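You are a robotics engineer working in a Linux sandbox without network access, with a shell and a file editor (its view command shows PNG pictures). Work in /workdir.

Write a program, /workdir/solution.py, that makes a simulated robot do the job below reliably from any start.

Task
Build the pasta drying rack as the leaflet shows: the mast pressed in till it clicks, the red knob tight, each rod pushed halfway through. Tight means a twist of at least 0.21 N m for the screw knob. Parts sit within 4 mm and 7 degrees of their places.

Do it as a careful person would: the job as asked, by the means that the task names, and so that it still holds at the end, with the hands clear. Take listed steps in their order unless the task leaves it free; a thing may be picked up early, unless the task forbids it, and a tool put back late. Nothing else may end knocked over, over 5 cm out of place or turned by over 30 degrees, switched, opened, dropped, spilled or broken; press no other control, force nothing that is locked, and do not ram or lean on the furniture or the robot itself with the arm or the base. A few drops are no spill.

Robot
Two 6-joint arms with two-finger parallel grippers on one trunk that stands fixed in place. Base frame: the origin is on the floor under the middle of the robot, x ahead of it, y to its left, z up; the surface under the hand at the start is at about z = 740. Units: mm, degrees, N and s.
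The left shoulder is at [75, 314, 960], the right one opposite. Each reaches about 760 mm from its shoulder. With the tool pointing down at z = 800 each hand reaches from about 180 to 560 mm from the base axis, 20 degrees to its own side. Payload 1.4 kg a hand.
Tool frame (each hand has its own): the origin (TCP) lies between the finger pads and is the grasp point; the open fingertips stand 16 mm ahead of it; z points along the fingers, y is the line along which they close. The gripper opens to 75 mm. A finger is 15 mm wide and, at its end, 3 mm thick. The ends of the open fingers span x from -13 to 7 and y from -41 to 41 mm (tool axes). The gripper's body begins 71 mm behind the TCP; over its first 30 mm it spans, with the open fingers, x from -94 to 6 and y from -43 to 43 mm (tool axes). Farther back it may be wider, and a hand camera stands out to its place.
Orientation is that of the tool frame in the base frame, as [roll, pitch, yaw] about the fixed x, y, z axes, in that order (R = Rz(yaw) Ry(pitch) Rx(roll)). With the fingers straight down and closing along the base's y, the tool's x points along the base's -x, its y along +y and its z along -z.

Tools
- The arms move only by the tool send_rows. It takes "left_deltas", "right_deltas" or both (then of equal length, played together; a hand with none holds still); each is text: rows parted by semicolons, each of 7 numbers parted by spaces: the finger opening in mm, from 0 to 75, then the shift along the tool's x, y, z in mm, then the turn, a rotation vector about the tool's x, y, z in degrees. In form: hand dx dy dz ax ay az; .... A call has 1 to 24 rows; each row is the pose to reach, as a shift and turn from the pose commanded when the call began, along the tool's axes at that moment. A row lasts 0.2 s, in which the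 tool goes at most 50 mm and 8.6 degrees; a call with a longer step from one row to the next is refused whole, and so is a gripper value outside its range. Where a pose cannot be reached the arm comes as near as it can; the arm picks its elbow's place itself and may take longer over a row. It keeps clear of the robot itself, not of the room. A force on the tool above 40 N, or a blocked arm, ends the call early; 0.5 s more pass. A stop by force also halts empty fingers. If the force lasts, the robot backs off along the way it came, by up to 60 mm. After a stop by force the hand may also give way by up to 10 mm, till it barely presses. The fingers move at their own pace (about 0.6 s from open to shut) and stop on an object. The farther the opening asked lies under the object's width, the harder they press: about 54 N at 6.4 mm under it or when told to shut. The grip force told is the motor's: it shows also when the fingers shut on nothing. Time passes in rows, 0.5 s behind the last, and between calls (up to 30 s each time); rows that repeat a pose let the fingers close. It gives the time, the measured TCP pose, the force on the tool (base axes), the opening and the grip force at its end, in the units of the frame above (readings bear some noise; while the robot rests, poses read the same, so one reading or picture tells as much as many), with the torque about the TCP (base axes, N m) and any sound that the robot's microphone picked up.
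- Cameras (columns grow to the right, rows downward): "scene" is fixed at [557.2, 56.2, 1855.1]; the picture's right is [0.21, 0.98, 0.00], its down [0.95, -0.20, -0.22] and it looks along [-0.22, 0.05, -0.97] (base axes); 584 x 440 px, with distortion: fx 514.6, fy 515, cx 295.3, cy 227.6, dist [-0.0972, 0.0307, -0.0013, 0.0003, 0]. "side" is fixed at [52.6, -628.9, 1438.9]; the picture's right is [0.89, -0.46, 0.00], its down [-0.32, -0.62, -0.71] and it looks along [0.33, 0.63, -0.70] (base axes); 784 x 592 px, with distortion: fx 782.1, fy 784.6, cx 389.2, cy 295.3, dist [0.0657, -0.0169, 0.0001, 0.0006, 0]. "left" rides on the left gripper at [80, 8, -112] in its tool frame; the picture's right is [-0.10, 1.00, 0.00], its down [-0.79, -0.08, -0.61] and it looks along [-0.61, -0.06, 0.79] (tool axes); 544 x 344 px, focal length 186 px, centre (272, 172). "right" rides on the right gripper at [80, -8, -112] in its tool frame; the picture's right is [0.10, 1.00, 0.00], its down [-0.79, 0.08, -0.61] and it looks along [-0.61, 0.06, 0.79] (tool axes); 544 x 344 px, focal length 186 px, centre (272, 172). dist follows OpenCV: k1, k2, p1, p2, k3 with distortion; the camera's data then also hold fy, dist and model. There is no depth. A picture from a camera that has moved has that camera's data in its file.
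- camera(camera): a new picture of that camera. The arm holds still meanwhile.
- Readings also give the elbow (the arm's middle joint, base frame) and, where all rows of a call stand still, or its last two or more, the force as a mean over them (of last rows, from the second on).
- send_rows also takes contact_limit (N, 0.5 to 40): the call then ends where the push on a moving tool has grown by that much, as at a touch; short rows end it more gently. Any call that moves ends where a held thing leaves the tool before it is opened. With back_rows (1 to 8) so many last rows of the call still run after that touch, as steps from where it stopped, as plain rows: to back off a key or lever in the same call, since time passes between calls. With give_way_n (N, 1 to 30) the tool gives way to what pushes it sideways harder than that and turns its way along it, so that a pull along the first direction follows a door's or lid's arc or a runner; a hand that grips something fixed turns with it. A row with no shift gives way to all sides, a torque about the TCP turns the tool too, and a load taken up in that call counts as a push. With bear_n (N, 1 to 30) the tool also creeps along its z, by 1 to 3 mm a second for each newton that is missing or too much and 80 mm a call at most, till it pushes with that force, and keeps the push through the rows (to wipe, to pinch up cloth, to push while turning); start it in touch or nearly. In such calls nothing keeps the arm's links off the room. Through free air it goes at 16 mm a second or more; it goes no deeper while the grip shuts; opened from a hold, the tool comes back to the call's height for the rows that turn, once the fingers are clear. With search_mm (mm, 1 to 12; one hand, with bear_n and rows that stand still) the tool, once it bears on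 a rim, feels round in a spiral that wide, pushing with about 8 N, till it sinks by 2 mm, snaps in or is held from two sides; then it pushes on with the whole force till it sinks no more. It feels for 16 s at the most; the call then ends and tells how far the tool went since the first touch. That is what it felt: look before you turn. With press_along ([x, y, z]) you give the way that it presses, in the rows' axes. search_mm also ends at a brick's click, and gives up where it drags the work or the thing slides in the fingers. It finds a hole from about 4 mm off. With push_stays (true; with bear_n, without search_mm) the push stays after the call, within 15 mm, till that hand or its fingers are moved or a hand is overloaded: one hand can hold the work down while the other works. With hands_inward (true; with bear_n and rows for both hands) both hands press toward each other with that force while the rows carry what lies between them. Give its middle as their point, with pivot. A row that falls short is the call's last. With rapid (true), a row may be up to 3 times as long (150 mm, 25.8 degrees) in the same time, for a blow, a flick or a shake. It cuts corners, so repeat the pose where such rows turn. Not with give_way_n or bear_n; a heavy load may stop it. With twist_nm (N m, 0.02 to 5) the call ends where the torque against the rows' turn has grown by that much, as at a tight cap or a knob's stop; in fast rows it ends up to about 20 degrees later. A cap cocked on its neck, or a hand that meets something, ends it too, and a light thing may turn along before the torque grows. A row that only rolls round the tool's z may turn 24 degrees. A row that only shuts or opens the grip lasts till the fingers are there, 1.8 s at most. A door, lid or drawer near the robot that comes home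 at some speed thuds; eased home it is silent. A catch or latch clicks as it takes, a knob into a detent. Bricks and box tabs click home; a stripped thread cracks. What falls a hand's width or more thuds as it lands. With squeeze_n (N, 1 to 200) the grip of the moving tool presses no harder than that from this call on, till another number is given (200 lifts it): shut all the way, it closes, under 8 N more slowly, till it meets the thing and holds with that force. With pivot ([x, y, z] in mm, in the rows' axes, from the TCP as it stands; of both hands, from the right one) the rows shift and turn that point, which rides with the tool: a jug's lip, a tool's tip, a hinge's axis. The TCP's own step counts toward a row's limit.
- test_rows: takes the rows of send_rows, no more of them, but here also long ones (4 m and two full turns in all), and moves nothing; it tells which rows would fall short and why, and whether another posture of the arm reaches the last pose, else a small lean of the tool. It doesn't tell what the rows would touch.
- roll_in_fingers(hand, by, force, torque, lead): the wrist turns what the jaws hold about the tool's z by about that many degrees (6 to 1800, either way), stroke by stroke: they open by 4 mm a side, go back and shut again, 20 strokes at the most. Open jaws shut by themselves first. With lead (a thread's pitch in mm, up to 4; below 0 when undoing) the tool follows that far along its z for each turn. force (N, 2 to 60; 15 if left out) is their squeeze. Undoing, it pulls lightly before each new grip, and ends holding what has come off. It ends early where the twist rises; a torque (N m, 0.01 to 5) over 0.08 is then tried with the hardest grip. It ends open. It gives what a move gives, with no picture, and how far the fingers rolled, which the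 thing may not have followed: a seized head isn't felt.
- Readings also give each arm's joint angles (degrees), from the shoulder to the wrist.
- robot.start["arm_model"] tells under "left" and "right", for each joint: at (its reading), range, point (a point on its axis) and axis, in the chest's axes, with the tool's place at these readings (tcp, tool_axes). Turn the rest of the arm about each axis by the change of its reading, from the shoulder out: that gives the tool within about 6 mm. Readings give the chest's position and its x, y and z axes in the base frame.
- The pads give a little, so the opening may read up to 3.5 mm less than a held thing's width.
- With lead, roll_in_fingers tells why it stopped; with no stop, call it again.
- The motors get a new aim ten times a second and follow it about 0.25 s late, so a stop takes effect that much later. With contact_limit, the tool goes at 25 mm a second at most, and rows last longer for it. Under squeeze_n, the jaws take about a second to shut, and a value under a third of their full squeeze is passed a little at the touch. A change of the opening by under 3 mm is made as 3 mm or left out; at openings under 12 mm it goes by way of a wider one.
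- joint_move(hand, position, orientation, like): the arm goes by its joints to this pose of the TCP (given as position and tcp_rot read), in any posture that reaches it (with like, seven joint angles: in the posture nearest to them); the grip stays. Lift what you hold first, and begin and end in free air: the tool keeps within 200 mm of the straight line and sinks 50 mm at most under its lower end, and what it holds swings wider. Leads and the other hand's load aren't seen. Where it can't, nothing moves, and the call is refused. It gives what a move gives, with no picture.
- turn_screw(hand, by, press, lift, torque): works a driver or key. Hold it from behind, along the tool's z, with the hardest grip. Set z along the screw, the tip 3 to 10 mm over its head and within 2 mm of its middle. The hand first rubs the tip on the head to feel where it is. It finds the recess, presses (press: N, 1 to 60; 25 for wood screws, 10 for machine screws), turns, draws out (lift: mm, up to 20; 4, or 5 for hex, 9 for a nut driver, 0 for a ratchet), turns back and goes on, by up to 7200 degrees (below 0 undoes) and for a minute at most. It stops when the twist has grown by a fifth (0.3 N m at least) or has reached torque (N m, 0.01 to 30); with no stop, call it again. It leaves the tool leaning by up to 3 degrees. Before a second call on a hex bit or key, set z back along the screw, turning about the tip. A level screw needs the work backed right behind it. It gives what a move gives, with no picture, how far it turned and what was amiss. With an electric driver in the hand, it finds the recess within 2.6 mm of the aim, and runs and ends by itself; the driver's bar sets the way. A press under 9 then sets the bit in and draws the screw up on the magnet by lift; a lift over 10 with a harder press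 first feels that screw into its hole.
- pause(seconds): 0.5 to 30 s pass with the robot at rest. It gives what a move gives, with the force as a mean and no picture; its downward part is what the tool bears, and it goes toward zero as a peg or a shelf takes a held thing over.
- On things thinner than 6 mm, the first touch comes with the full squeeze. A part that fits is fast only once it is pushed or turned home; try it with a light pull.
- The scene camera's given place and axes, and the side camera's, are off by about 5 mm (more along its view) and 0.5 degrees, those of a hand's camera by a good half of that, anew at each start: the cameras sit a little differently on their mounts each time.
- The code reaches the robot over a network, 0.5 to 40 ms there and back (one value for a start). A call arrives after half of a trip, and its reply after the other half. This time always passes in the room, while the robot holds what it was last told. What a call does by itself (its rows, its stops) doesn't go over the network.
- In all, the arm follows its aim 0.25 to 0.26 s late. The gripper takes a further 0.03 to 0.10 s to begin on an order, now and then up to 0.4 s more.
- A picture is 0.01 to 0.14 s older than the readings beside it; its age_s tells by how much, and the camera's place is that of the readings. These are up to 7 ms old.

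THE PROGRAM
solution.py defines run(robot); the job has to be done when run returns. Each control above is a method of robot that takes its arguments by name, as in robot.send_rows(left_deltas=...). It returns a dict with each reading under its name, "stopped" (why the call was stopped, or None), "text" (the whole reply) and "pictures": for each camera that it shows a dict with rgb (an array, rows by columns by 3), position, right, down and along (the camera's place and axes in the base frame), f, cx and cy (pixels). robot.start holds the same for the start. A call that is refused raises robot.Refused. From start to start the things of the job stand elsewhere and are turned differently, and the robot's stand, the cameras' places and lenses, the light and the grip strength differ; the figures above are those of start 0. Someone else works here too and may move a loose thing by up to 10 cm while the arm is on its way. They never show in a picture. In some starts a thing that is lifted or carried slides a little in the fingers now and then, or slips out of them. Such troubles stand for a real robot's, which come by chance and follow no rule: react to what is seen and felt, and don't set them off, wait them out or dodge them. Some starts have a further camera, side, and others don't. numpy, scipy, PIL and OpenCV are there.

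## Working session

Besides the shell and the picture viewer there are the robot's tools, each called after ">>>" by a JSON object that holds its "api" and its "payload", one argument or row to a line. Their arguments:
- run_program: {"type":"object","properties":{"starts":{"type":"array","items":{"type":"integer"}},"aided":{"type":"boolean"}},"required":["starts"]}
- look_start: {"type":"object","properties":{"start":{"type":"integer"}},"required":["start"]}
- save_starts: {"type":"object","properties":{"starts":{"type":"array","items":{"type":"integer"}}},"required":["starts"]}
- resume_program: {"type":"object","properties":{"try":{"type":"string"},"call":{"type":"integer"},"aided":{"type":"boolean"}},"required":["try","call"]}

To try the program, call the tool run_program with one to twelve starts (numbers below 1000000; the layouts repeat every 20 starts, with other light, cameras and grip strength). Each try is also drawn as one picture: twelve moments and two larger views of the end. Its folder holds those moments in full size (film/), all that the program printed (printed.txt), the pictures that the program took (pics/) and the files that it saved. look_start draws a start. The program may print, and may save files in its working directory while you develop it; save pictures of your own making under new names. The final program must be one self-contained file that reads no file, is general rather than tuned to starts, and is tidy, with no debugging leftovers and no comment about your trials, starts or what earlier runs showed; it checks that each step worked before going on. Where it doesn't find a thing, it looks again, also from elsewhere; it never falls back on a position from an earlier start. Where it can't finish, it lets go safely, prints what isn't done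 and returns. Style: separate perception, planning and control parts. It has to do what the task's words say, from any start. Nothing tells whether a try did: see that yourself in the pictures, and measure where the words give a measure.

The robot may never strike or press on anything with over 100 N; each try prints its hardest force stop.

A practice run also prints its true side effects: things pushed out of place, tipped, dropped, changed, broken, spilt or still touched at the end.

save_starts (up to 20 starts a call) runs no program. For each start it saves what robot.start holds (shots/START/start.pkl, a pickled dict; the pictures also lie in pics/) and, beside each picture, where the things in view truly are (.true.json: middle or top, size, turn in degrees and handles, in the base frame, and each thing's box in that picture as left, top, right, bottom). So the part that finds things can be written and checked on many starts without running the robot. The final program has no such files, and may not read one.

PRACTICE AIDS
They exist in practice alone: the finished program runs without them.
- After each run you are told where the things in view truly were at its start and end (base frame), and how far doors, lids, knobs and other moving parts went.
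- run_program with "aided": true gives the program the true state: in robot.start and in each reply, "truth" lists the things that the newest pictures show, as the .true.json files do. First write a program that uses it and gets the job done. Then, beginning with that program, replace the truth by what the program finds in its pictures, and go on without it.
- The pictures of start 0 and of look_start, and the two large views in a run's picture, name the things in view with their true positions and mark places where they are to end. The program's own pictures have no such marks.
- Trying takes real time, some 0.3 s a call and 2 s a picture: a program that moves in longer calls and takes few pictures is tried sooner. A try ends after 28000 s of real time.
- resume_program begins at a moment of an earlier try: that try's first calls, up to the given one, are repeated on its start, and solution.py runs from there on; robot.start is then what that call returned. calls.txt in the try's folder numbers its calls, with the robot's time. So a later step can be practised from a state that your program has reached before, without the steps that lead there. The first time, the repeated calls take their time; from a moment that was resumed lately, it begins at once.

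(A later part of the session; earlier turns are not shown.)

```bash
cd /workdir; cat src/a_*.py src/b_*.py src/c_*.py
```

```text
"""Builds the pasta drying rack with two soft arms, guided by the hand cameras."""
import collections
import contextlib
import copy
import functools
import itertools

import cv2
import numpy as np
from scipy.sparse.csgraph import dijkstra
from scipy.spatial import ConvexHull
from scipy.spatial.transform import Rotation

cv2.setNumThreads(1)

# =====================================================================================
# Geometry: poses are 4 x 4 matrices, lengths are mm and angles degrees
# =====================================================================================

EX, EY, EZ = np.eye(3)


def unit(v):
    v = np.asarray(v, float)
    return v / (np.linalg.norm(v, axis=-1, keepdims=True) + 1e-12)


def cross(a, b):
    a, b = np.asarray(a), np.asarray(b)
    return np.stack([a[..., 1] * b[..., 2] - a[..., 2] * b[..., 1], a[..., 2] * b[..., 0] - a[..., 0] * b[..., 2],
                     a[..., 0] * b[..., 1] - a[..., 1] * b[..., 0]], -1)


def shift(x=0.0, y=0.0, z=0.0):
    pose = np.eye(4)
    pose[:3, 3] = x, y, z
    return pose


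def turn(rotvec):
    """The pose that turns by a rotation vector."""
    x, y, z = np.radians(rotvec)
    angle = np.sqrt(x * x + y * y + z * z) + 1e-12
    k = np.array([[0, -z, y], [z, 0, -x], [-y, x, 0]]) / angle
    pose = np.eye(4)
    pose[:3, :3] += np.sin(angle) * k + (1 - np.cos(angle)) * k @ k
    return pose


def rot_x(angle):
    return turn((angle, 0, 0))


def rot_y(angle):
    return turn((0, angle, 0))


def rot_z(angle):
    return turn((0, 0, angle))


def frame(origin, x, y, z):
    pose = np.eye(4)
    pose[:3] = np.column_stack([x, y, z, origin])
    return pose


def inverse(pose):
    return np.linalg.inv(pose)


def place(pose, points):
    return np.asarray(points) @ pose[:3, :3].T + pose[:3, 3]


def rotvec_of(pose):
    return Rotation.from_matrix(pose[:3, :3]).as_rotvec(degrees=True)


def difference(a, b):
    """Shift and turn (base axes, about the pose's own origin) that take pose b to pose a."""
    return np.r_[a[:3, 3] - b[:3, 3], rotvec_of(a[:3, :3] @ b[:3, :3].T)]


def nudged(pose, step):
    moved = pose.copy()
    moved[:3, :3] = turn(step[3:])[:3, :3] @ pose[:3, :3]
    moved[:3, 3] += step[:3]
    return moved


def stepped(step):
    """The pose that shifts by step[:3] and turns by step[3:]."""
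    return nudged(np.eye(4), step)


def adjoint(pose):
    """Takes a step in the pose's own axes to a twist (mm, radians) about the base frame's origin."""
    matrix = np.zeros((6, 6))
    matrix[:3, :3], matrix[3:, 3:] = pose[:3, :3], np.radians(pose[:3, :3])
    matrix[:3, 3:] = cross(pose[:3, 3], matrix[3:, 3:].T).T
    return matrix


def blend(a, b, share):
    return nudged(a, difference(b, a) * share)


def heading(vector):
    return np.degrees(np.arctan2(vector[1], vector[0]))


def wrapped(angle, period=360.0):
    return (angle + period / 2) % period - period / 2


def angle_between(a, b):
    return np.degrees(np.arccos(np.clip(unit(a) @ unit(b), -1, 1)))


class Solid:
    """A convex solid, as corner points and as face planes."""

    def __init__(self, corners):
        self.corners = np.asarray(corners, float)
        self.planes = np.unique(np.round(ConvexHull(self.corners).equations, 5), axis=0)
        self.middle = (self.corners.min(0) + self.corners.max(0)) / 2
        self.radius = np.linalg.norm(self.corners - self.middle, axis=1).max()

    def clearance(self, points):
        """About how far points lie outside (below 0: inside)."""
        return (points @ self.planes[:, :3].T + self.planes[:, 3]).max(-1)

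    def entry(self, eye, points, grow=0.0):
        """The share of the way from eye to each point at which the solid begins (inf: never)."""
        height = self.planes[:, :3] @ eye + self.planes[:, 3] - grow
        slope = (points - eye) @ self.planes[:, :3].T
        share = -height / np.where(np.abs(slope) < 1e-9, 1e-9, slope)
        first = np.where(slope <= -1e-9, share, -np.inf).max(1)
        last = np.where(slope > -1e-9, share, np.inf).min(1)
        return np.where((first < last) & (last > 0), first, np.inf)


def box(x, y, z):
    return Solid(list(itertools.product(x, y, z)))


def drum(radius, z, sides=12, x=0.0):
    ring = np.radians(np.arange(sides) * 360 / sides)
    return Solid([(x + radius * np.cos(a), radius * np.sin(a), h) for a in ring for h in z])


class Frame:
    """Something with a pose, which stands in the room or rides on a parent frame."""

    def __init__(self, offset, parent=None):
        self.offset, self.parent, self.slot = offset, parent, None

    @property
    def pose(self):
        return self.offset if self.parent is None else self.parent.pose @ self.offset

    def rides_on(self, other):
        return self.parent is not None and (self.parent is other or self.parent.rides_on(other))

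    def twists(self, count):
        """How the frame moves with each of the estimator's unknowns."""
        twists = np.zeros((6, count)) if self.parent is None else self.parent.twists(count)
        if self.slot is not None:
            twists[:, self.slot] += self.own_twists()
        return twists

    def own_twists(self):
        return adjoint(self.pose)

    def correct(self, step):
        self.offset = self.offset @ stepped(step)


# =====================================================================================
# The parts: each has its origin in the middle of its bottom face and z along its axis
# =====================================================================================

WOOD, BROWN, RED, MARBLE, STEEL, BLACK, MAT = range(7)
TABLE_Z = 740.0


class Shape:
    """Solids, for hiding and for clearance, and edge samples, for fitting to pictures.

    A sample is a point on the core line of a rounded edge, with the line's direction, the rounding's
    radius and the normals of the two faces that meet. The limb of a cylinder has side = 1 or -1.
    """

    def __init__(self, material):
        self.material = material
        self.solids = []
        self._rows = []

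    def _sample(self, point, along, radius, face_a, face_b, side=0, inner=False, material=None):
        self._rows.append([*point, *along, *face_a, *face_b, radius, side, inner,
                           self.material if material is None else material])

    def add_box(self, x, y, z, roundings=(0.5, 0.5, 0.5), top=True, bottom=True):
        self.solids.append(box(x, y, z))
        span = np.array([x, y, z], float)
        for k, rounding in enumerate(roundings):
            i, j = (k + 1) % 3, (k + 2) % 3
            length = span[k, 1] - span[k, 0] - 4
            count = int(np.clip(length / 3, 2, 24))
            for end_i, end_j in itertools.product((0, 1), repeat=2):
                a, b = np.eye(3)[i] * (2 * end_i - 1), np.eye(3)[j] * (2 * end_j - 1)
                if (a[2] + b[2] > 0 and not top) or (a[2] + b[2] < 0 and not bottom):
                    continue
                for n in range(count):
                    point = np.zeros(3)
                    point[[i, j, k]] = span[i, end_i], span[j, end_j], span[k, 0] + 2 + length * (n + 0.5) / count
                    self._sample(point - rounding * (a + b), np.eye(3)[k], rounding, a, b)
        return self

    def add_drum(self, radius, z, rounding=0.6, count=32, top=True, bottom=True, material=None):
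        self.solids.append(drum(radius, z))
        steps = int(np.clip((z[1] - z[0] - 3) / 3, 1, 50))
        for n, side in itertools.product(range(steps), (1, -1)):
            height = z[0] + 1.5 + (z[1] - z[0] - 3) * (n + 0.5) / steps
            self._sample((0, 0, height), EZ, radius, EX, EX, side, material=material)
        for height, up, wanted in ((z[0], -EZ, bottom), (z[1], EZ, top)):
            for a in np.radians(np.arange(count) * 360 / count) if wanted else ():
                out = np.array([np.cos(a), np.sin(a), 0])
                self._sample(out * (radius - rounding) + EZ * height - up * rounding, cross(EZ, out), rounding, out, up,
                             material=material)
        return self

    def add_solid(self, solid):
        self.solids.append(solid)
        return self

    def add_square_hole(self, width, height, up):
        for out, n in itertools.product((EX, EY, -EX, -EY), np.linspace(-0.32, 0.32, 4)):
            along = cross(EZ, out)
            self._sample((out / 2 + along * n) * width + EZ * height, along, 0, up, -out, inner=True)
        return self

    def add_round_hole(self, middle, radius, normal, count=12):
        u = unit(cross(normal, (0.6, 0.0, 0.8)))
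        for a in np.radians(np.arange(count) * 360 / count):
            out = u * np.cos(a) + cross(normal, u) * np.sin(a)
            self._sample(np.asarray(middle) + out * radius, cross(normal, out), 0, normal, -out, inner=True)
        return self

    def done(self):
        rows = np.array(self._rows, float).reshape(-1, 16)
        self.point, self.along, self.face_a, self.face_b = (rows[:, k:k + 3] for k in (0, 3, 6, 9))
        self.radius, self.side = rows[:, 12], rows[:, 13]
        self.inner, self.materials = rows[:, 14] > 0, rows[:, 15].astype(int)
        self.corners = np.vstack([solid.corners for solid in self.solids])
        self.middle = (self.corners.min(0) + self.corners.max(0)) / 2
        self.size = np.ptp(self.corners, axis=0)
        return self


def both(half):
    return -half, half


BLOCK_HEIGHT, SPACER_HEIGHT, COLLAR_HEIGHT, KNOB_HEIGHT, FOOT_HEIGHT = 24.0, 26.0, 9.0, 26.0, 30.0
BLOCK_LENGTH = {"short block": 84.0, "medium block": 112.0, "long block": 140.0}
TENON, SHOULDER, SHAFT_TOP, MAST_LENGTH = 18.5, 168.5, 291.5, 317.0
ROD_LENGTH, ROD_HOLE_INSET = 260.0, 14.0


def block_shape(length):
    shape = Shape(WOOD).add_box(both(length / 2), both(18), (0, BLOCK_HEIGHT))
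    shape.add_square_hole(17.5, BLOCK_HEIGHT, EZ).add_square_hole(17.5, 0, -EZ)
    for end, side in itertools.product((1, -1), repeat=2):
        shape.add_round_hole((end * (length / 2 - ROD_HOLE_INSET), side * 18, BLOCK_HEIGHT / 2), 5.7, side * EY)
    return shape.done()


SHAPES = {name: block_shape(length) for name, length in BLOCK_LENGTH.items()}
SHAPES.update({
    "foot": Shape(MARBLE).add_box(both(70), both(70), (0, FOOT_HEIGHT), (1.5, 1.5, 1.5))
    .add_square_hole(23, FOOT_HEIGHT, EZ).done(),
    "mast": Shape(WOOD).add_box(both(10.2), both(10.2), (0, TENON), (2, 2, 0.5), top=False)
    .add_box(both(14), both(14), (TENON, SHOULDER)).add_box(both(8.2), both(8.2), (SHOULDER, SHAFT_TOP), (2.8, 2.8, 0.5), bottom=False)
    .add_drum(3.4, (SHAFT_TOP, MAST_LENGTH), 1.2, count=8, bottom=False, material=STEEL).done(),
    "spacer": Shape(BROWN).add_box(both(14), both(14), (0, SPACER_HEIGHT))
    .add_square_hole(17.5, SPACER_HEIGHT, EZ).add_square_hole(17.5, 0, -EZ).done(),
    "collar": Shape(BROWN).add_drum(20, (0, COLLAR_HEIGHT), count=40)
    .add_round_hole((0, 0, COLLAR_HEIGHT), 4.4, EZ).add_round_hole((0, 0, 0), 4.4, -EZ).done(),
    "knob": Shape(RED).add_drum(9.8, (0, 7.8), top=False).add_drum(15.8, (7.8, 21), top=False)
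    .add_drum(15.8, (18, KNOB_HEIGHT), 5.8, bottom=False).done(),
    "rod": Shape(WOOD).add_drum(5, (0, ROD_LENGTH), 1.0, count=10).done(),
    "rod rest": Shape(BROWN).add_box(both(108), (72, 88), (0, 12)).add_box(both(108), (-88, -72), (0, 12))
    .add_box(both(8), both(72), (0, 4)).done(),
    "leaflet": Shape(MARBLE).add_box((0, 2), both(212), (0, 300))
    .add_solid(Solid([(x, y, z) for x, z in ((3, 2), (3, 260), (164, 95)) for y in both(210)])).done(),
})
WEIGHTS = {"mast": 1.05, "short block": 0.4, "medium block": 0.55, "long block": 0.7, "spacer": 0.08, "collar": 0.07,
           "knob": 0.2, "rod": 0.13}
ROUND = ("collar", "knob", "rod")
KIT = ["foot", "mast", *BLOCK_LENGTH, "spacer", "spacer", "collar", "knob"] + ["rod"] * 6


class Lie:
    """A way for a part to lie: its pose from the place on the table under its middle."""

    def __init__(self, kind, tipped=(0, 0, 0), period=180.0, lift=0.0, usual=True):
        corners = place(turn(tipped), SHAPES[kind].corners)
        low, high = corners.min(0), corners.max(0)
        self.kind, self.period, self.usual, self.lift, self.size = kind, period, usual, lift, high - low
        self.pose = shift(*-(low + high)[:2] / 2, lift - low[2]) @ turn(tipped)
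        self.heights = TABLE_Z + lift + self.size[2] * np.array([0, 0.5, 1])

    def at(self, x, y, yaw):
        return shift(x, y, TABLE_Z) @ rot_z(yaw) @ self.pose


LIES = [Lie("foot", period=90), Lie("mast", (0, 90, 0), 360), Lie("rod", (0, 90, 0), lift=12),
        Lie("spacer", period=90), Lie("collar", period=0), Lie("knob", period=0),
        *(Lie(kind) for kind in BLOCK_LENGTH), *(Lie(kind, (90, 0, 0), usual=False) for kind in BLOCK_LENGTH),
        Lie("rod", (0, 90, 0), usual=False), Lie("spacer", (0, 90, 0), usual=False),
        Lie("knob", (0, 180, 0), 0, usual=False), Lie("knob", (0, 90, 0), 360, usual=False)]


class Body(Frame):
    """A shape at a pose."""

    def __init__(self, kind, offset, parent=None, shape=None):
        super().__init__(offset, parent)
        self.kind, self.shape = kind, shape or SHAPES[kind]

    @property
    def middle(self):
        return place(self.pose, self.shape.middle)

    def at(self, pose):
        return Body(self.kind, pose, shape=self.shape)


# =====================================================================================
# The arms: kinematics, their errors, and the room that they take up
# =====================================================================================

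SHOULDERS = {"left": shift(60, 300, 960), "right": shift(60, -300, 960)}
JOINT_AXES = (2, 1, 1, 1, 0, 2)
JOINT_PLACES = np.array([(0, 0, 0), (20, 0, 0), (0, 0, 264), (-60, 0, 245), (0, 0, 74), (0, 0, 0)], float)
TOOL_PLACE = np.array([44.0, 0.0, 166.3])
JOINT_RANGES = np.array([(-148, 173), (-88, 118), (2, 175), (-88, 88), (-88, 88), (-118, 118)], float)
JOINT_STIFFNESS = np.radians([80, 80, 80, 10, 10, 10])
JOINT_FRICTION = np.array([0.45, 0.55, 0.55, 0.65, 0.65, 0.6])
LOAD_FRICTION = np.array([0.0, 0.06, 0.04, 0.15, 0.3, 0.0])
MAX_OPENING, STRAIGHT_ELBOW = 75.0, 16.0


def links(angles):
    """The poses of the six links and of the tool, from the shoulder, for any number of postures."""
    radians = np.radians(angles)
    poses = np.tile(np.eye(4), radians.shape[:-1] + (7, 1, 1))
    poses[..., :6, :3, 3], poses[..., 6, :3, 3] = JOINT_PLACES, TOOL_PLACE
    cos, sin = np.cos(radians), np.sin(radians)
    for k, axis in enumerate(JOINT_AXES):
        i, j = (axis + 1) % 3, (axis + 2) % 3
        poses[..., k, i, i] = poses[..., k, j, j] = cos[..., k]
        poses[..., k, j, i], poses[..., k, i, j] = sin[..., k], -sin[..., k]
    for k in range(1, 7):
        poses[..., k, :, :] = poses[..., k - 1, :, :] @ poses[..., k, :, :]
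    return poses


def joint_lines(poses):
    """A point on each joint's axis, and the axis, from the links' poses."""
    return poses[..., :6, :3, 3], np.stack([poses[..., k, :3, axis] for k, axis in enumerate(JOINT_AXES)], -2)


def joint_effects(poses, point):
    """How a point on the tool shifts (mm) and how the tool turns (degrees) for a degree of each joint."""
    points, axes = joint_lines(poses)
    return np.hstack([cross(np.radians(axes), point - points), axes]).T


def posture(tool):
    """The joint angles for tool poses given from the shoulder; nan where they are out of reach."""
    axes = tool[..., :3, :3]
    wrist = tool[..., :3, 3] - axes @ TOOL_PLACE
    swing = np.arctan2(wrist[..., 1], wrist[..., 0])
    cos, sin = np.cos(swing)[..., None], np.sin(swing)[..., None]
    ahead, aside = cos * axes[..., 0, :] + sin * axes[..., 1, :], cos * axes[..., 1, :] - sin * axes[..., 0, :]
    pitch = (np.arctan2(ahead[..., 2], axes[..., 2, 2]) + 1) % (2 * np.pi) - 1
    out = np.hypot(wrist[..., 0], wrist[..., 1]) - JOINT_PLACES[1, 0] - JOINT_PLACES[4, 2] * np.sin(pitch)
    up = wrist[..., 2] - JOINT_PLACES[4, 2] * np.cos(pitch)
    upper, fore = np.linalg.norm(JOINT_PLACES[2:4], axis=1)
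    cosine = (out ** 2 + up ** 2 - upper ** 2 - fore ** 2) / (2 * upper * fore)
    bend = np.arccos(np.where(np.abs(cosine) < 1, cosine, np.nan))
    lean = np.arctan2(out, up) - np.arctan2(fore * np.sin(bend), upper + fore * np.cos(bend))
    elbow = bend - np.arctan2(JOINT_PLACES[3, 0], JOINT_PLACES[3, 2])
    return np.degrees(np.stack([swing, lean, elbow, pitch - lean - elbow, -np.arcsin(np.clip(aside[..., 2], -1, 1)),
                                np.arctan2(aside[..., 0], aside[..., 1])], -1))


def weight_torques(angles):
    """About what torque (N m) the arm's own weight puts on each joint."""
    poses = links(angles)
    points, axes = joint_lines(poses)
    torques = np.zeros(np.shape(angles))
    for link, middle, mass in ((1, (0, 0, 132), 1.3), (2, (-30, 0, 122), 1.0), (3, (0, 0, 74), 0.8), (5, (0, 0, 80), 0.7)):
        arms = (poses[..., link, :3, :] @ (*middle, 1))[..., None, :] - points
        torques[..., :link + 1] += (cross(arms, EZ * -9.81e-3 * mass) * axes).sum(-1)[..., :link + 1]
    return torques


class Hand(Frame):
    """The true tool frame. A joint lies off its motor by a fixed offset, by sag, by play and by a passing rest."""

    USUAL_ERRORS = np.array([(0, 0, 0, 0, 0, 0), (0, 0.03, 0.05, 0.35, 0.5, 0), (0.15, 0, 0, 0.08, 0.12, 0.1), (0,) * 6])
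    ERROR_SIGMA = np.array([(1.5, 2, 2, 3, 3, 3), (0.01, 0.1, 0.15, 0.3, 0.4, 0.01), (0.05, 0.01, 0.01, 0.05, 0.07, 0.06),
                            (0.06, 0.09, 0.09, 0.13, 0.12, 0.1)])

    def __init__(self, side):
        super().__init__(np.eye(4), Frame(SHOULDERS[side]))
        self.side, self.errors, self.opening = side, self.USUAL_ERRORS, MAX_OPENING
        self.trail, self.strain, self.barred = np.zeros(6), np.zeros(6), []
        self.set_motors(np.zeros(6))

    def _causes(self, motors):
        torques = weight_torques(motors) + self.strain
        return np.stack([np.ones_like(torques), torques, np.clip(self.trail + 10 * torques, -1, 1), np.ones_like(torques)], -2)

    def set_motors(self, motors):
        self.motors, self.causes = motors, self._causes(motors)
        self.correct(np.zeros(self.errors.size))

    def correct(self, step):
        self.errors = self.errors + step.reshape(self.errors.shape)
        self.angles = self.motors + (self.errors * self.causes).sum(0)
        self.offset = links(self.angles)[6]

    def jacobian(self, angles, point):
        return joint_effects(self.parent.pose @ links(angles), point)

    def own_twists(self):
        twists = self.jacobian(self.angles, np.zeros(3))
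        twists[3:] = np.radians(twists[3:])
        return np.hstack([twists * cause for cause in self.causes])

    def motors_for(self, angles):
        return angles - (self.errors * self._causes(angles - self.errors[0])).sum(-2)

    def angles_for(self, poses):
        return posture(inverse(self.parent.pose) @ poses)

    def pose_at(self, angles):
        return self.parent.pose @ links(angles)[..., 6, :, :]

    def leeway(self, angles):
        """How many degrees the tightest joint has left; far below 0 for what is out of reach."""
        motors = angles - self.errors[0]
        spare = np.minimum(motors - JOINT_RANGES[:, 0], JOINT_RANGES[:, 1] - motors)
        spare[..., 2] = np.minimum(spare[..., 2], (np.minimum(motors, angles)[..., 2] - STRAIGHT_ELBOW) / 1.5)
        return np.nan_to_num(spare.min(-1), nan=-99.0)


def chain(start, end, count):
    """A row of balls (x, y, z, radius)."""
    return np.linspace(start, end, count)


def finger_balls(side, opening):
    """Balls along the rims of a finger, which is a wedge that flares toward the tool's -x."""
    rims = np.vstack([chain((3.2, 2, 13.2, 2.8), (-5.5, 2, 13.2, 2.8), 3),
                      chain((3, 2.2, 8, 3), (2, 4.5, -16, 5), 5), chain((1, 8, -27, 8), (-3, 15, -54, 15), 3),
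                      chain((-10, 2.2, 9, 3), (-32, 4.5, -18, 5), 7), chain((-42, 8, -32, 8), (-62, 15, -54, 13), 3),
                      [(-6, 3, -2, 4), (-14, 5, -18, 7), (-20, 11, -38, 13), (-32, 15, -56, 15),
                       (-78, 8, -58, 10), (-78, 22, -58, 10), (-89, 8, -60, 8), (-89, 22, -60, 8)]])
    return rims * (1, side, 1, 1) + (0, side * opening / 2, 0, 0)


def tool_balls(side, opening):
    """The first FINGER_BALLS of them are the fingers."""
    lens = 8 if side == "left" else -8
    plate = [(x, y, -80, 13) for x in (-83, -63, -44, -24, -4) for y in (-36, -18, 0, 18, 36)]
    racks = [(x, y * (opening / 2 + 20), -72, 14) for x in (-72, -44, -16, -4) for y in (1, -1)]
    return np.vstack([finger_balls(1, opening), finger_balls(-1, opening), plate, racks, [(-82, 0, -106, 19)],
                      chain((-44, 0, -108, 32), (-44, 0, -178, 33), 4), chain((-5, lens, -121, 8), (70, lens, -121, 8), 6),
                      [(87, lens, -121, 17)]])


FINGER_BALLS = 2 * len(finger_balls(1, 0))
LINK_BALLS = {1: chain((0, 0, 40, 46), (0, 0, 264, 48), 6),
              2: np.vstack([[(-45, 0, 15, 54)], chain((-60, 0, 55, 42), (-60, 0, 245, 45), 6)]),
              3: np.array([(-45, 0, 74, 37), (-70, 0, 74, 37), (-35, 0, 25, 44)], float)}


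def arm_balls(hand, angles, opening, load=()):
    """The balls of the tool, then of its load, then of the links: middles for each posture, and radii."""
    poses = hand.parent.pose @ links(angles)
    groups = [(6, np.vstack([tool_balls(hand.side, opening), np.reshape(load, (-1, 4))])), *LINK_BALLS.items()]
    middles = [balls[:, :3] @ np.swapaxes(poses[..., k, :3, :3], -1, -2) + poses[..., k, None, :3, 3] for k, balls in groups]
    return np.concatenate(middles, -2), np.concatenate([balls[:, 3] for _, balls in groups])


@functools.lru_cache(32)
def tool_shape(opening):
    tool = Shape(BLACK).add_solid(box((-94, 6), both(max(45, opening / 2 + 33)), (-92, -66)))
    tool.add_solid(drum(30, (-200, -92), 8, -44)).add_solid(box((-94, -70), both(16), (-118, -92)))
    tool.add_solid(box((-15, 75), both(13), (-128, -116))).add_solid(box((88, 106), both(20), (-137, -106)))
    outlines = ([(6, 16, 3), (-9, 16, 3), (6, -20, 10), (-38, -20, 10)], [(6, -20, 10), (-38, -20, 10), (7, -40, 20), (-62, -40, 20)],
                [(7, -40, 20), (-62, -40, 20), (7, -54, 31), (-94, -54, 31), (7, -66, 31), (-94, -66, 31)])
    for side, outline in itertools.product((1, -1), outlines):
        tool.add_solid(Solid([(x, side * (opening / 2 + y), z) for x, z, thick in outline for y in (0, thick)]))
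    return tool


def arm_bodies(hand, angles=None, opening=None):
    """The arm as solids: as it is, or as it would be."""
    poses, tool = hand.parent.pose @ links(hand.angles if angles is None else angles), tool_shape(round(opening or hand.opening))
    bodies = [Body("hand", np.eye(4), hand, tool) if angles is None else Body("hand", poses[6], shape=tool)]
    return bodies + [Body("link", poses[k], shape=shape) for k, shape in LINK_SHAPES.items()]


LINK_SHAPES = {1: Shape(BLACK).add_solid(drum(44, (-115, 300), 8)), 2: Shape(BLACK).add_solid(drum(46, (-20, 280), 8, -55)),
               3: Shape(BLACK).add_solid(box((-100, -10), both(34), (0, 108)))}
STAND = Body("stand", np.eye(4), shape=Shape(BLACK).add_solid(box((-80, 170), both(425), (792, 850)))
             .add_solid(box((-85, -15), both(35), (850, 1400))).add_solid(box((-170, 60), both(120), (1400, 1650)))
             .add_solid(box((18, 102), (258, 342), (850, 995))).add_solid(box((18, 102), (-342, -258), (850, 995))))
```

```bash
cd /workdir; cat src/h_*.py
```

```text
# =====================================================================================
# Control: the robot, its soft arms and its cameras
# =====================================================================================

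class Setback(Exception):
    """A step didn't go as planned; it may be tried afresh."""


class Stopped(Setback):
    """The arm was blocked."""


class Slipped(Setback):
    """The held part has left the fingers."""


def read_pose(readings, side):
    pose = shift(*readings[side + "_position"])
    pose[:3, :3] = Rotation.from_euler("xyz", readings[side + "_tcp_rot"], degrees=True).as_matrix()
    return pose


def read_motors(readings, side):
    """The motors' angles, from their own readings and that of the tool's pose, since both are rounded."""
    read, sign = readings[side + "_joint angles"], -1 if side == "left" else 1
    motors = np.array([sign * read[0], read[1], read[3], read[4], sign * (read[5] - 90), sign * read[6]])
    poses, weights = SHOULDERS[side] @ links(motors), np.repeat((0.4, 0.9), 3)
    effect = weights[:, None] * joint_effects(poses, poses[6, :3, 3])
    return motors + np.linalg.solve(effect.T @ effect + np.eye(6), effect.T @ (weights * difference(read_pose(readings, side), poses[6])))


class Friction:
    """Learns how far each motor trails its aim: by a bias, and by a drag against the way that it goes."""

    def __init__(self):
        self.surplus, self.covariance = np.zeros((6, 2)), np.tile(np.diag([0.25, 0.2]) ** 2, (6, 1, 1))

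    def lag(self, motors, ways):
        usual = JOINT_FRICTION + LOAD_FRICTION * np.abs(weight_torques(motors))
        return self.surplus[:, 0] + ways * (usual + self.surplus[:, 1])

    def forget(self, travel):
        kept = np.exp(-travel / 70)
        self.surplus *= kept
        self.covariance = self.covariance * kept ** 2 + Friction().covariance * (1 - kept ** 2 + 0.02)

    def learn(self, motors, ways, lag):
        """Takes in the lag of the joints that have just gone their ways (1 or -1; 0 for the others)."""
        rows = np.column_stack([np.abs(ways), ways])
        spread = np.einsum("jab,jb->ja", self.covariance, rows)
        gain = spread / ((spread * rows).sum(1, keepdims=True) + 0.15 ** 2)
        self.surplus += gain * np.clip(lag - self.lag(motors, ways), -0.7, 0.7)[:, None]
        self.covariance -= gain[:, :, None] * spread[:, None]


class Arm:
    """Moves one arm in true joint angles. Its aims lead the motors by their friction and by the push that is wanted."""

    STEP_SCATTER = np.array([0.1, 0.2, 0.2, 0.15, 0.12, 0.15])

    def __init__(self, rig, side):
        self.rig, self.side, self.hand, self.friction = rig, side, Hand(side), Friction()
        rig.estimator.add(self.hand.parent, (6, 4, 4, 0.5, 0.7, 0.3))
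        rig.estimator.add(self.hand, Hand.ERROR_SIGMA)
        self.hand.set_motors(read_motors(rig.readings, side))
        self.aim, self.ways = self.hand.motors, np.zeros(6)
        mount = inverse(read_pose(rig.readings, side)) @ given_pose(rig.readings["pictures"][side])
        self.camera = rig.estimator.add(Frame(mount, self.hand), (1.8, 1.8, 2.2, 0.3, 0.3, 0.3))
        self.opening, self.width, self.held, self.lifted = MAX_OPENING, MAX_OPENING, None, False

    @property
    def lag(self):
        return self.aim - self.hand.motors

    def take_readings(self, readings):
        motors = read_motors(readings, self.side)
        moved = np.abs(motors - self.hand.motors)
        self.hand.trail = np.where(moved > 0.15, -np.sign(self.aim - motors), self.hand.trail)
        lag, band = self.aim - motors - self.carrying(self.hand.angles), 1.3 * self.friction.lag(motors, np.array([[-1], [1]]))
        self.hand.strain = JOINT_STIFFNESS * (np.clip(lag, band[0] - 0.2, band[1] + 0.2) + motors - self.aim)
        if moved.max() > 0.12:
            self.rig.estimator.fade(self.hand, moved.max())
            self.friction.forget(moved[1:].max())
        self.hand.set_motors(motors)
        self.hand.opening = readings[self.side + "_grip_width"]

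    def send(self, aims, **options):
        """Sends the motors through the aims, one a row, with rows put in where a step is too long."""
        aims = np.vstack([self.aim, np.clip(aims, JOINT_RANGES[:, 0] + 0.3, JOINT_RANGES[:, 1] - 0.5)])
        aims[1:, 2] = np.maximum(aims[1:, 2], STRAIGHT_ELBOW)
        counts = np.ceil(self._strides(aims) / 1.15 + 1e-6).astype(int)
        aims = np.vstack([np.linspace(a, b, count + 1)[1:] for a, b, count in zip(aims, aims[1:], counts)])
        for chunk in np.array_split(aims, -(-len(aims) // 24)):
            local = inverse(links(self.aim)[6]) @ links(chunk)[:, 6]
            rows = np.hstack([local[:, :3, 3], Rotation.from_matrix(local[:, :3, :3]).as_rotvec(degrees=True)])
            text = ";".join(f"{self.opening:.1f} " + " ".join(f"{value:.4f}" for value in row) for row in rows)
            self.aim = chunk[-1]
            reply = self.rig.call("send_rows", **{self.side + "_deltas": text}, **options)
            if reply["stopped"] or any("out of reach" in key for key in reply):
                self.anchor()
                if not reply["stopped"]:
                    self.hand.barred.append(self.hand.angles)
                    raise Setback("out of reach")
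                raise (Slipped if self.held and self.hand.opening < self.width - 6 else Stopped)(str(reply["stopped"]))
        return reply

    def _strides(self, postures):
        """The steps between postures, as shares of a brisk row."""
        poses = links(postures)[:, 6]
        local = inverse(poses[:-1]) @ poses[1:]
        return np.max([np.linalg.norm(local[:, :3, 3], axis=1) / 40, np.abs(np.diff(postures, axis=0)).max(1) / 9,
                       np.degrees(Rotation.from_matrix(local[:, :3, :3]).magnitude()) / 7], axis=0)

    def anchor(self):
        """Makes the aim known again after the robot has changed it, by a move to where the tool is."""
        readings, self.aim, self.ways = self.rig.readings, self.hand.motors, np.zeros(6)
        with contextlib.suppress(self.rig.robot.Refused):
            self.rig.call("joint_move", hand=self.side, position=readings[self.side + "_position"],
                          orientation=readings[self.side + "_tcp_rot"], like=readings[self.side + "_joint angles"])

    def lead(self, angles, force=(0, 0, 0), point=(0, 0, 0), torque=(0, 0, 0)):
        """How far the aims must lead for the tool to exert a force (N) at a point (tool frame) and a torque (N m)."""
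        jacobian = self.hand.jacobian(angles, place(self.hand.pose_at(angles), point))
        return (np.degrees(jacobian[:3]).T @ force / 1000 + jacobian[3:].T @ torque) / JOINT_STIFFNESS

    def pushing(self, force, point=(0, 0, 0), torque=(0, 0, 0)):
        return functools.partial(self.lead, force=np.asarray(force, float), point=point, torque=np.asarray(torque, float))

    def carrying(self, angles):
        """The lead that bears the load's weight."""
        if not self.held or not self.lifted:
            return np.zeros(6)
        return self.lead(angles, EZ * WEIGHTS[self.held.kind], place(self.held.offset, self.held.shape.middle))

    def aim_for(self, angles, ways, push=None):
        """The aim that takes the joints, going their ways, to true angles. push(angles) gives the lead for a push."""
        motors = self.hand.motors + self.hand.motors_for(angles) - self.hand.motors_for(self.hand.angles)
        return motors + self.friction.lag(motors, ways) + self.carrying(angles) + (push(angles) if push else 0)

    def follow(self, waypoints, pace=1.0, push=None, rest=1, free=True, **options):
        """Goes through true joint angles, easing in and out. If it goes free of all touch, it learns the friction."""
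        hand, waypoints = self.hand, np.vstack([self.hand.angles, waypoints])
        if np.isnan(waypoints).any():
            raise Setback("out of reach")
        fine = np.vstack([waypoints[:1]] + [np.linspace(a, b, 9)[1:] for a, b in itertools.pairwise(waypoints)])
        along = np.r_[0, np.cumsum(self._strides(fine) + 1e-9)]
        count = int(np.ceil(along[-1] / pace + min(2.0, 4 * along[-1] / pace)))
        speeds = np.minimum(np.minimum(np.arange(count) + 0.7, np.arange(count)[::-1] + 0.5), 2.2)
        angles = np.column_stack([np.interp(np.cumsum(speeds) / speeds.sum() * along[-1], along, joint) for joint in fine.T])
        aims, start, self.ways = [], hand.motors, 0.7 * self.ways
        for before, after in itertools.pairwise([hand.angles, *angles]):
            self.ways = np.clip(self.ways + (after - before) / 0.08, -1, 1)
            aims.append(self.aim_for(after, self.ways, push))
        wanted = aims[-1] - self.friction.lag(hand.motors_for(angles[-1]), self.ways) - self.carrying(angles[-1])  # dev
        reply = self.send(aims + aims[-1:] * rest, **options)
        if free and not push:
            ways = np.trunc(self.ways)
            slid = (ways * (hand.motors - start) > 0.1) | (np.abs(hand.motors - start) > 3)
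            stuck = ways * (self.lag - self.carrying(hand.angles) - self.friction.lag(hand.motors, ways)) > 0
            self.friction.learn(hand.motors, ways * (slid | stuck), self.lag - self.carrying(hand.angles))
        trace(self, start, wanted, free and not push)  # dev
        return reply

    def line(self, pose, pace=0.5, **options):
        """Takes the tool straight to a pose."""
        start = self.hand.pose
        miss = difference(pose, start)
        count = int(max(np.linalg.norm(miss[:3]) / 12, np.linalg.norm(miss[3:]) / 4)) + 1
        return self.follow(self.hand.angles_for(np.array([blend(start, pose, (k + 1) / count) for k in range(count)])), pace, **options)

    def trim(self, pose, point, tolerances, axes=None, tries=4):
        """Brings a point of the tool to where it is when the tool has the pose, by the finer joints where they can.

        The tolerances are along and about the axes. Tells whether they were met.
        """
        weights = np.kron(np.eye(2), np.eye(3) if axes is None else axes[:3, :3].T) / np.asarray(tolerances, float)[:, None]
        for attempt in range(tries + 1):
            miss = weights @ difference(pose @ shift(*point), self.hand.pose @ shift(*point))
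            note('    trim', attempt, miss * tolerances, level=2)  # dev
            if np.abs(miss).max() < 1 or attempt == tries:
                break
            effect = weights @ self.hand.jacobian(self.hand.angles, place(self.hand.pose, point))
            options = []
            for used in np.array(list(itertools.product((0, 1), repeat=6))[1:]):
                change = np.linalg.solve(effect.T @ effect * np.outer(used, used) + 0.1 * np.eye(6), used * (effect.T @ miss))
                scatter = (effect ** 2).sum(0) @ (used * self.STEP_SCATTER ** 2)
                options.append((((effect @ change - miss) ** 2).sum() + 0.1 * change @ change + 0.6 * scatter, change))
            self.follow([self.hand.angles + min(options, key=lambda option: option[0])[1]], rest=0)
        return np.abs(miss).max() < 1

    def slacken(self):
        """Sets the aims so that the arm pushes on nothing."""
        self.ways = np.zeros(6)
        self.send([self.aim_for(self.hand.angles, self.ways)])

    def set_opening(self, opening, **options):
        self.opening = opening
        self.send([self.aim] * 2, **options)


class Rig:
    """The robot with all that is known of its arms and cameras."""

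    def __init__(self, robot):
        self.robot, self.readings, self.estimator = robot, dict(robot.start), Estimator()
        self.arms = {side: Arm(self, side) for side in SHOULDERS}
        self.cameras, self.casts, self.heard = {}, {}, ""
        for name in ("scene", *self.arms):
            data = robot.start["pictures"][name]
            self.casts[name] = colour_cast(data["rgb"])
            self.cameras[name] = (self.arms[name].camera if name in self.arms
                                  else self.estimator.add(Frame(given_pose(data)), (4, 4, 8, 0.45, 0.45, 0.45)))
        self.blanks = {side: self.picture(side, robot.start["pictures"][side]).blank() for side in self.arms}

    def other(self, arm):
        return self.arms["left" if arm.side == "right" else "right"]

    def call(self, name, **arguments):
        reply = getattr(self.robot, name)(**arguments)
        self.readings.update(reply)
        self.heard += str(reply.get("heard", ""))
        for arm in self.arms.values():
            arm.take_readings(self.readings)
        return reply

    def picture(self, name, data=None):
        data = data or self.robot.camera(camera=name)["pictures"][name]
        return self.screened(Picture(self.cameras[name], data, self.casts[name]))

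    def screened(self, picture):
        """The picture, with the robot as it now stands in the way of its view."""
        picture.screens = [STAND] + [body for arm in self.arms.values() for body in arm_bodies(arm.hand)]
        return picture
```

```bash
cd /workdir; cat src/f_*.py src/i_*.py
```

```text
# =====================================================================================
# Planning: clearances and paths
# =====================================================================================

FAR = 30.0
TRANSIT_MARGIN = 12.0


def load_balls(body, pose):
    """Balls round a body, which is at the pose in the tool frame."""
    balls = []
    for solid in body.shape.solids:
        half = np.ptp(solid.corners, axis=0) / 2
        way, radius = np.eye(3)[half.argmax()] * half.max(), np.hypot(*np.sort(half)[:2])
        count = int(np.clip(2 * half.max() / radius, 2, 22))
        ends = place(pose, [solid.middle - way * (1 - 1 / count), solid.middle + way * (1 - 1 / count)])
        balls.append(chain((*ends[0], radius), (*ends[1], radius), count))
    return np.vstack(balls)


def furniture(table):
    """The table, and a wall at each of its three far edges."""
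    (front, right), (back, left) = table
    top = Shape(MAT).add_solid(box((front - 10, 2000), both(2000), (TABLE_Z - 200, TABLE_Z)))
    walls = Shape(MAT).add_solid(box((back - 10, 2000), both(2000), (0, 2000)))
    walls.add_solid(box(both(2000), (-2000, right - 10), (0, 2000))).add_solid(box((front, 2000), (left + 30, 2000), (0, 930)))
    return [Body("table", np.eye(4), shape=top), Body("walls", np.eye(4), shape=walls)]


class Room:
    """What one arm has to keep clear of, as things stand at one moment."""

    def __init__(self, hand, bodies):
        self.hand, self.bodies, self.solids = hand, list(bodies), []
        for body in bodies:
            pose = body.pose
            back, grow = inverse(pose), {"hand": 12.0, "link": 12.0, "stand": 8.0}.get(body.kind, 0.0)
            self.solids += [(body, place(pose, solid.middle), solid.radius + grow, solid.planes @ back - (0, 0, 0, grow))
                            for solid in body.shape.solids]

    def without(self, bodies, also=()):
        return Room(self.hand, [body for body in self.bodies if body not in bodies] + list(also))

    def gap(self, balls):
        """The least gap between balls and all but the table."""
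        return min(((planes[:, :3] @ balls[:, :3].T + planes[:, 3:]).max(0) - balls[:, 3]).min()
                   for body, _, _, planes in self.solids if body.kind != "table")

    def clearance(self, angles, opening, load=(), touch=(), floor=True):
        """For each posture the least gap, less an allowance for the bulky parts.

        The load may meet what is in touch. Without floor, the fingertips and the load may meet the table.
        """
        angles = np.reshape(angles, (-1, 6))
        if len(angles) > 300:
            return np.concatenate([self.clearance(part, opening, load, touch, floor) for part in np.array_split(angles, 2)])
        middles, radii = arm_balls(self.hand, np.nan_to_num(angles), opening, load)
        number = np.arange(len(radii))
        first_link = len(radii) - sum(len(balls) for balls in LINK_BALLS.values())
        is_load, is_link = (number >= first_link - len(load)) & (number < first_link), number >= first_link
        upper_arm = is_link & (number < first_link + len(LINK_BALLS[1]))
        is_tip = (number < FINGER_BALLS) & (radii < 4.2)
        radii = radii + np.where(is_link, 8, np.where(is_load | (number < FINGER_BALLS), 0, 2))
        gaps, squares = np.full(middles.shape[:2], FAR), (middles ** 2).sum(-1)
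        low, high = middles.min((0, 1)), middles.max((0, 1))
        for body, middle, radius, planes in self.solids:
            if np.linalg.norm(middle - np.clip(middle, low, high)) < radius + FAR + radii.max():
                near = squares - 2 * middles @ middle + middle @ middle < (radius + radii + FAR) ** 2
                near[:, (is_load & (body in touch)) | (upper_arm & (body is STAND))] = False
                if body.kind == "table" and not floor:
                    near[:, is_load | is_tip] = False
                near = np.nonzero(near)
                gaps[near] = np.minimum(gaps[near], (planes[:, :3] @ middles[near].T + planes[:, 3:]).max(0) - radii[near[1]])
        far_out = is_load | ((number < first_link - len(load)) & (number >= first_link - len(load) - 3))
        for mine, own in ((far_out, is_link), ((number < first_link) & (number % 3 == 0), upper_arm)):
            between = np.linalg.norm(middles[:, mine, None] - middles[:, None, own], axis=-1) - radii[own]
            gaps[:, mine] = np.minimum(gaps[:, mine], between.min(-1) - radii[mine] + TRANSIT_MARGIN)
        gaps = np.min([gaps.min(1), *((travel(angles, barred) - 30) / 2 for barred in self.hand.barred)], axis=0)
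        return np.where(np.isnan(angles).any(1), -99.0, gaps)

    def path(self, start, goal, opening, load=(), margin=TRANSIT_MARGIN):
        """Postures from start to goal, between which the joints can go straight; None if none is found."""
        rng, nodes = np.random.default_rng(0), np.array([start, goal])
        at_ends = self.clearance(nodes, opening, load) - 1

        def passable(i, j):
            length = travel(nodes[i], nodes[j])
            shares = np.linspace(0, 1, int(length / 10) + 2)
            needed = np.full(len(shares), margin)
            for node, way in ((i, shares), (j, 1 - shares)):
                if node < 2:
                    needed = np.minimum(needed, at_ends[node] + 0.1 * length * way)
            postures = nodes[i] + shares[:, None] * (nodes[j] - nodes[i])
            return all((self.clearance(postures[k::step], opening, load) >= needed[k::step]).all()
                       for k, step in ((len(shares) // 8, max(len(shares) // 4, 1)), (0, 1)))

        checked = {}
        for attempt in range(5):
            if attempt:
                fresh = self._detours(start, goal, attempt, rng)
                fresh = fresh[self.hand.leeway(fresh) > 3]
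                nodes = np.vstack([nodes, fresh[self.clearance(fresh, opening, load) > margin + 2][:20]])
            costs = travel(nodes[:, None], nodes[None]) + 40
            for _ in range(60):
                for (i, j), free in checked.items():
                    costs[i, j] = costs[j, i] = costs[i, j] if free else 0
                before, route = dijkstra(costs, indices=1, return_predecessors=True)[1], [0]
                while before[route[-1]] >= 0:
                    route.append(before[route[-1]])
                if route[-1] != 1:
                    break
                for pair in (tuple(sorted(pair)) for pair in itertools.pairwise(route)):
                    if pair not in checked:
                        checked[pair] = passable(*pair)
                    if not checked[pair]:
                        break
                else:
                    return nodes[route]
        return None

    def _detours(self, start, goal, attempt, rng):
        """Postures to go by: at first the ends lifted or drawn back, later chance ones."""
        if attempt > 1:
            around = start + rng.uniform(0, 1, (60, 1)).round() * (goal - start) * rng.uniform(0.6, 1, (60, 6))
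            return around + rng.normal(size=(60, 6)) * (10, 12, 10, 14, 14, 18) * (attempt - 1) - (0, 10, 0, 0, 0, 0)
        ends = np.array([start, goal, (start + goal) / 2])
        poses = self.hand.pose_at(ends[:2])
        moved = [shift(0, 0, 70) @ poses, poses @ shift(0, 0, -70), shift(0, 0, 150) @ poses]
        return np.vstack([*map(self.hand.angles_for, moved), *(ends - (0, lean, bend, 0, 0, 0) for lean, bend in ((15, 5), (35, -10))),
                          np.column_stack([ends[:, 0], np.tile(FOLDED[1:], (3, 1))])])


FOLDED = np.array([0, -50, 125, 55, 0, 0], float)


def travel(a, b):
    """About how far (mm) the farthest bit of the arm goes between two postures."""
    return np.linalg.norm((a - b) * (8, 8, 7, 5, 4, 3), axis=-1)


# =====================================================================================
# Perception: keeping track of the table and of the parts
# =====================================================================================

GRIPPED_SIGMA = np.array([0.8, 0.3, 0.8, 0.4, 1.2, 0.4])
SLID_SIGMA = np.array([5, 0.3, 5, 0.4, 6, 0.4])


def sees(edges, body, least=10):
    """Whether some picture shows the body where it is thought to be."""
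    return any(share > 0.6 and count >= least for share, count in (one.support(body) for one in edges))


class Bench:
    """What is known of the table and the parts, kept up to date from pictures."""

    def __init__(self, rig):
        self.rig, self.estimator = rig, rig.estimator
        self.table = self.leaflet = self.rest = None
        self.parts, self.lies, self.astray = [], {}, set()

    @property
    def fittings(self):
        return [body for body in (self.leaflet, self.rest) if body]

    @property
    def known(self):
        return [part for part in self.parts if not any(part is lost or part.rides_on(lost) for lost in self.astray)]

    @property
    def missing(self):
        """The kinds of the parts that have to be sought."""
        found = collections.Counter(part.kind for part in self.parts if part not in self.astray)
        return list((collections.Counter(KIT) - found).elements())

    def loose(self, kind):
        return [part for part in self.lies if part.kind == kind]

    def with_riders(self, base):
        return [base] + [part for part in self.parts if part.rides_on(base)]

    def room(self, arm, without=(), other_arm=True, also=()):
        other = self.rig.other(arm)
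        bodies = [part for part in self.parts if part not in (arm.held, *without) and (other_arm or part is not other.held)]
        bodies += [STAND, *furniture(self.table), *self.fittings, *also]
        return Room(arm.hand, bodies + arm_bodies(other.hand) * other_arm)

    def rooms(self):
        """Each arm's room, with the other arm out of the way."""
        return [self.room(arm, other_arm=False) for arm in self.rig.arms.values()]

    def lay(self, part, lie, pose, sigma=LYING_SIGMA):
        """From now on the part lies on the table, at about the pose."""
        middle, axes = place(pose, part.shape.middle), pose[:3, :3] @ lie.pose[:3, :3].T
        pose = lie.at(*middle[:2], heading(axes[:, 0]))
        self.estimator.restart(part, pose, sigma, axes=shift(*middle))
        self.lies[part] = lie
        self.astray.discard(part)

    def unsettle(self, part, distance, angle):
        """A lying part may have slid and turned by about so much."""
        self.estimator.loosen(part, (distance, distance, 0, 0, 0, angle), shift(*part.middle))

    def lose(self, part):
        """The part is not where it was thought to be. It stays there as an obstacle till it is found."""
        self.estimator.hand_over(part, None)
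        self.lies.pop(part, None)
        self.astray.add(part)

    def _fit(self, pictures, unsure=(), guide=0, gone=0.0):
        """Fits all that is known to the pictures. The unsure bodies are first sought widely in the guiding picture."""
        estimator, bodies = self.estimator, self.known
        others = bodies + self.fittings[:1]
        for picture in pictures:
            blurs = {body: estimator.vagueness(picture, body) for body in bodies if body not in unsure}
            vague = [body for body, blur in blurs.items() if blur > 2.5]
            if 2 * len(vague) > np.count_nonzero(list(blurs.values())):
                gone = gone + estimator.scatter(picture, vague, others, (7, 4, 2.5, 1.5), caution=0.001)
        if unsure:
            gone = gone + estimator.scatter(pictures[guide], list(unsure), others)
        return estimator.fit(pictures, bodies, others, gone=gone)

    def observe_held(self, part, pictures):
        """Like observe, for a part that may have slid or swung between the fingers."""
        estimator, hand, memory, trials = self.estimator, part.parent, self.estimator.remember(), []
        swings = (10, -10) if part.shape.size.max() < 50 else ()
        for guide, swing in [(None, 0), *((k, 0) for k in range(len(pictures))), *((0, swing) for swing in swings)]:
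            estimator.recall(memory)
            part.offset = shift(0, 0, 10) @ rot_y(swing) @ shift(0, 0, -10) @ part.offset
            estimator.loosen(part, GRIPPED_SIGMA if guide is None else SLID_SIGMA, hand.pose)
            found = self._fit(pictures, [] if guide is None else [part], guide)
            trials.append((evidence(found, part), part.offset))
        (usual, at_rest), (best, offset) = trials[0], max(trials, key=lambda trial: trial[0])
        moved = np.linalg.norm(place(offset, part.shape.corners) - place(at_rest, part.shape.corners), axis=1).max()
        note('  trials', np.array([trial[0] for trial in trials]), moved)  # dev
        estimator.recall(memory)
        if best > usual + 2.5 and moved > 1.5:
            part.offset = offset
            estimator.loosen(part, SLID_SIGMA / 2, hand.pose)
        else:
            estimator.loosen(part, GRIPPED_SIGMA, hand.pose)
        return self.observe(pictures=pictures)

    def observe(self, *names, pictures=None, unsure=()):
        """Takes pictures and fits all that is known to them. Gives the edges of those that fit; loses parts that don't."""
        pictures = pictures or [self.rig.picture(name) for name in names]
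        estimator = self.estimator
        while pictures and self.known:
            memory = estimator.remember()
            found = self._fit(pictures, unsure)
            for edges in found:  # dev
                show(edges, estimator)  # dev
            poor = [edges for edges in found if len(edges) and edges.support()[0] < 0.45]
            strays = {part for edges in found if edges not in poor for part in self.lies
                      if edges.support(part)[0] < 0.4 and edges.support(part)[1] >= 16 and edges.size(part) > 12}
            if not poor and not strays:
                return found
            note('poor', len(poor), 'strays', [p.kind for p in strays])  # dev
            estimator.recall(memory)
            pictures = [edges.picture for edges in found if edges not in poor]
            for part in strays:
                self.lose(part)
            unsure = [body for body in unsure if body in self.known]
        return []

    def foresee(self, arm, angles, joint, postures):
        """For each posture of the other arm: how unsure the pictures would leave the part of a joint, with the arm at angles."""
        estimator, watcher, doubts = self.estimator, self.rig.other(arm), []
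        bodies = [body for body in self.known if np.linalg.norm(body.middle[:2] - joint.base.middle[:2]) < 200 or body is joint.part]

        def imagine(one, posture):
            estimator.fade(one.hand, 90)
            one.hand.set_motors(one.hand.motors_for(posture))
            estimator.foreseen(self.rig.screened(self.rig.blanks[one.side]), bodies, self.known)

        present = estimator.remember()
        estimator.loosen(joint.part, GRIPPED_SIGMA * 2, arm.hand.pose)
        imagine(arm, angles)
        ready = estimator.remember()
        for posture in postures:
            imagine(watcher, posture)
            variances = np.diag(estimator.doubt(joint.part, joint.base, joint.part.pose @ shift(*joint.nose)))
            doubts.append(np.sqrt(variances @ (1, 1, 0.1, 0.2, 0.2, 0.2 * (joint.part.kind not in ROUND))))
            estimator.recall(ready)
        estimator.recall(present)
        return np.array(doubts)

    def search(self, picture, window=WHOLE_TABLE, any_lie=False):
        """Looks for the missing parts in a picture, and fits those that it finds."""
        known, fresh = self.known + self.fittings, []
        for body, lie in find_parts(picture, self.missing, known, window, any_lie):
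            part = min((part for part in self.astray if part.kind == body.kind), default=body,
                       key=lambda part: np.linalg.norm(part.middle - body.middle))
            if part is body:
                self.parts.append(part)
            self.lay(part, lie, body.pose, LYING_SIGMA * (3, 3, 1, 1, 1, 1))
            fresh.append(part)
            note('found', part.kind, part.middle, lie.usual)  # dev
        if fresh:
            show(self.estimator.fit([picture], fresh, known + fresh, (3, 2))[0], self.estimator)  # dev only
            self.estimator.fit([picture], fresh, known + fresh, (3, 2))  # final only
        rods = [rod for rod in self.loose("rod") if self.lies[rod].usual]
        if len(rods) == KIT.count("rod"):
            middle = np.mean([rod.middle for rod in rods], axis=0)
            self.rest = Body("rod rest", shift(*middle[:2], TABLE_Z) @ rot_z(heading(rods[0].pose[:3, 2]) + 90))

    def map_table(self, picture):
        """Notes the table's edges and the leaflet."""
        view = TopView(picture, [])
        span = view.table_span()
        if span is not None:
            self.table = span if self.table is None else np.array([np.minimum(self.table[0], span[0]),
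                                                                   np.maximum(self.table[1], span[1])])
            self.leaflet = view.leaflet(self.table) or self.leaflet
```

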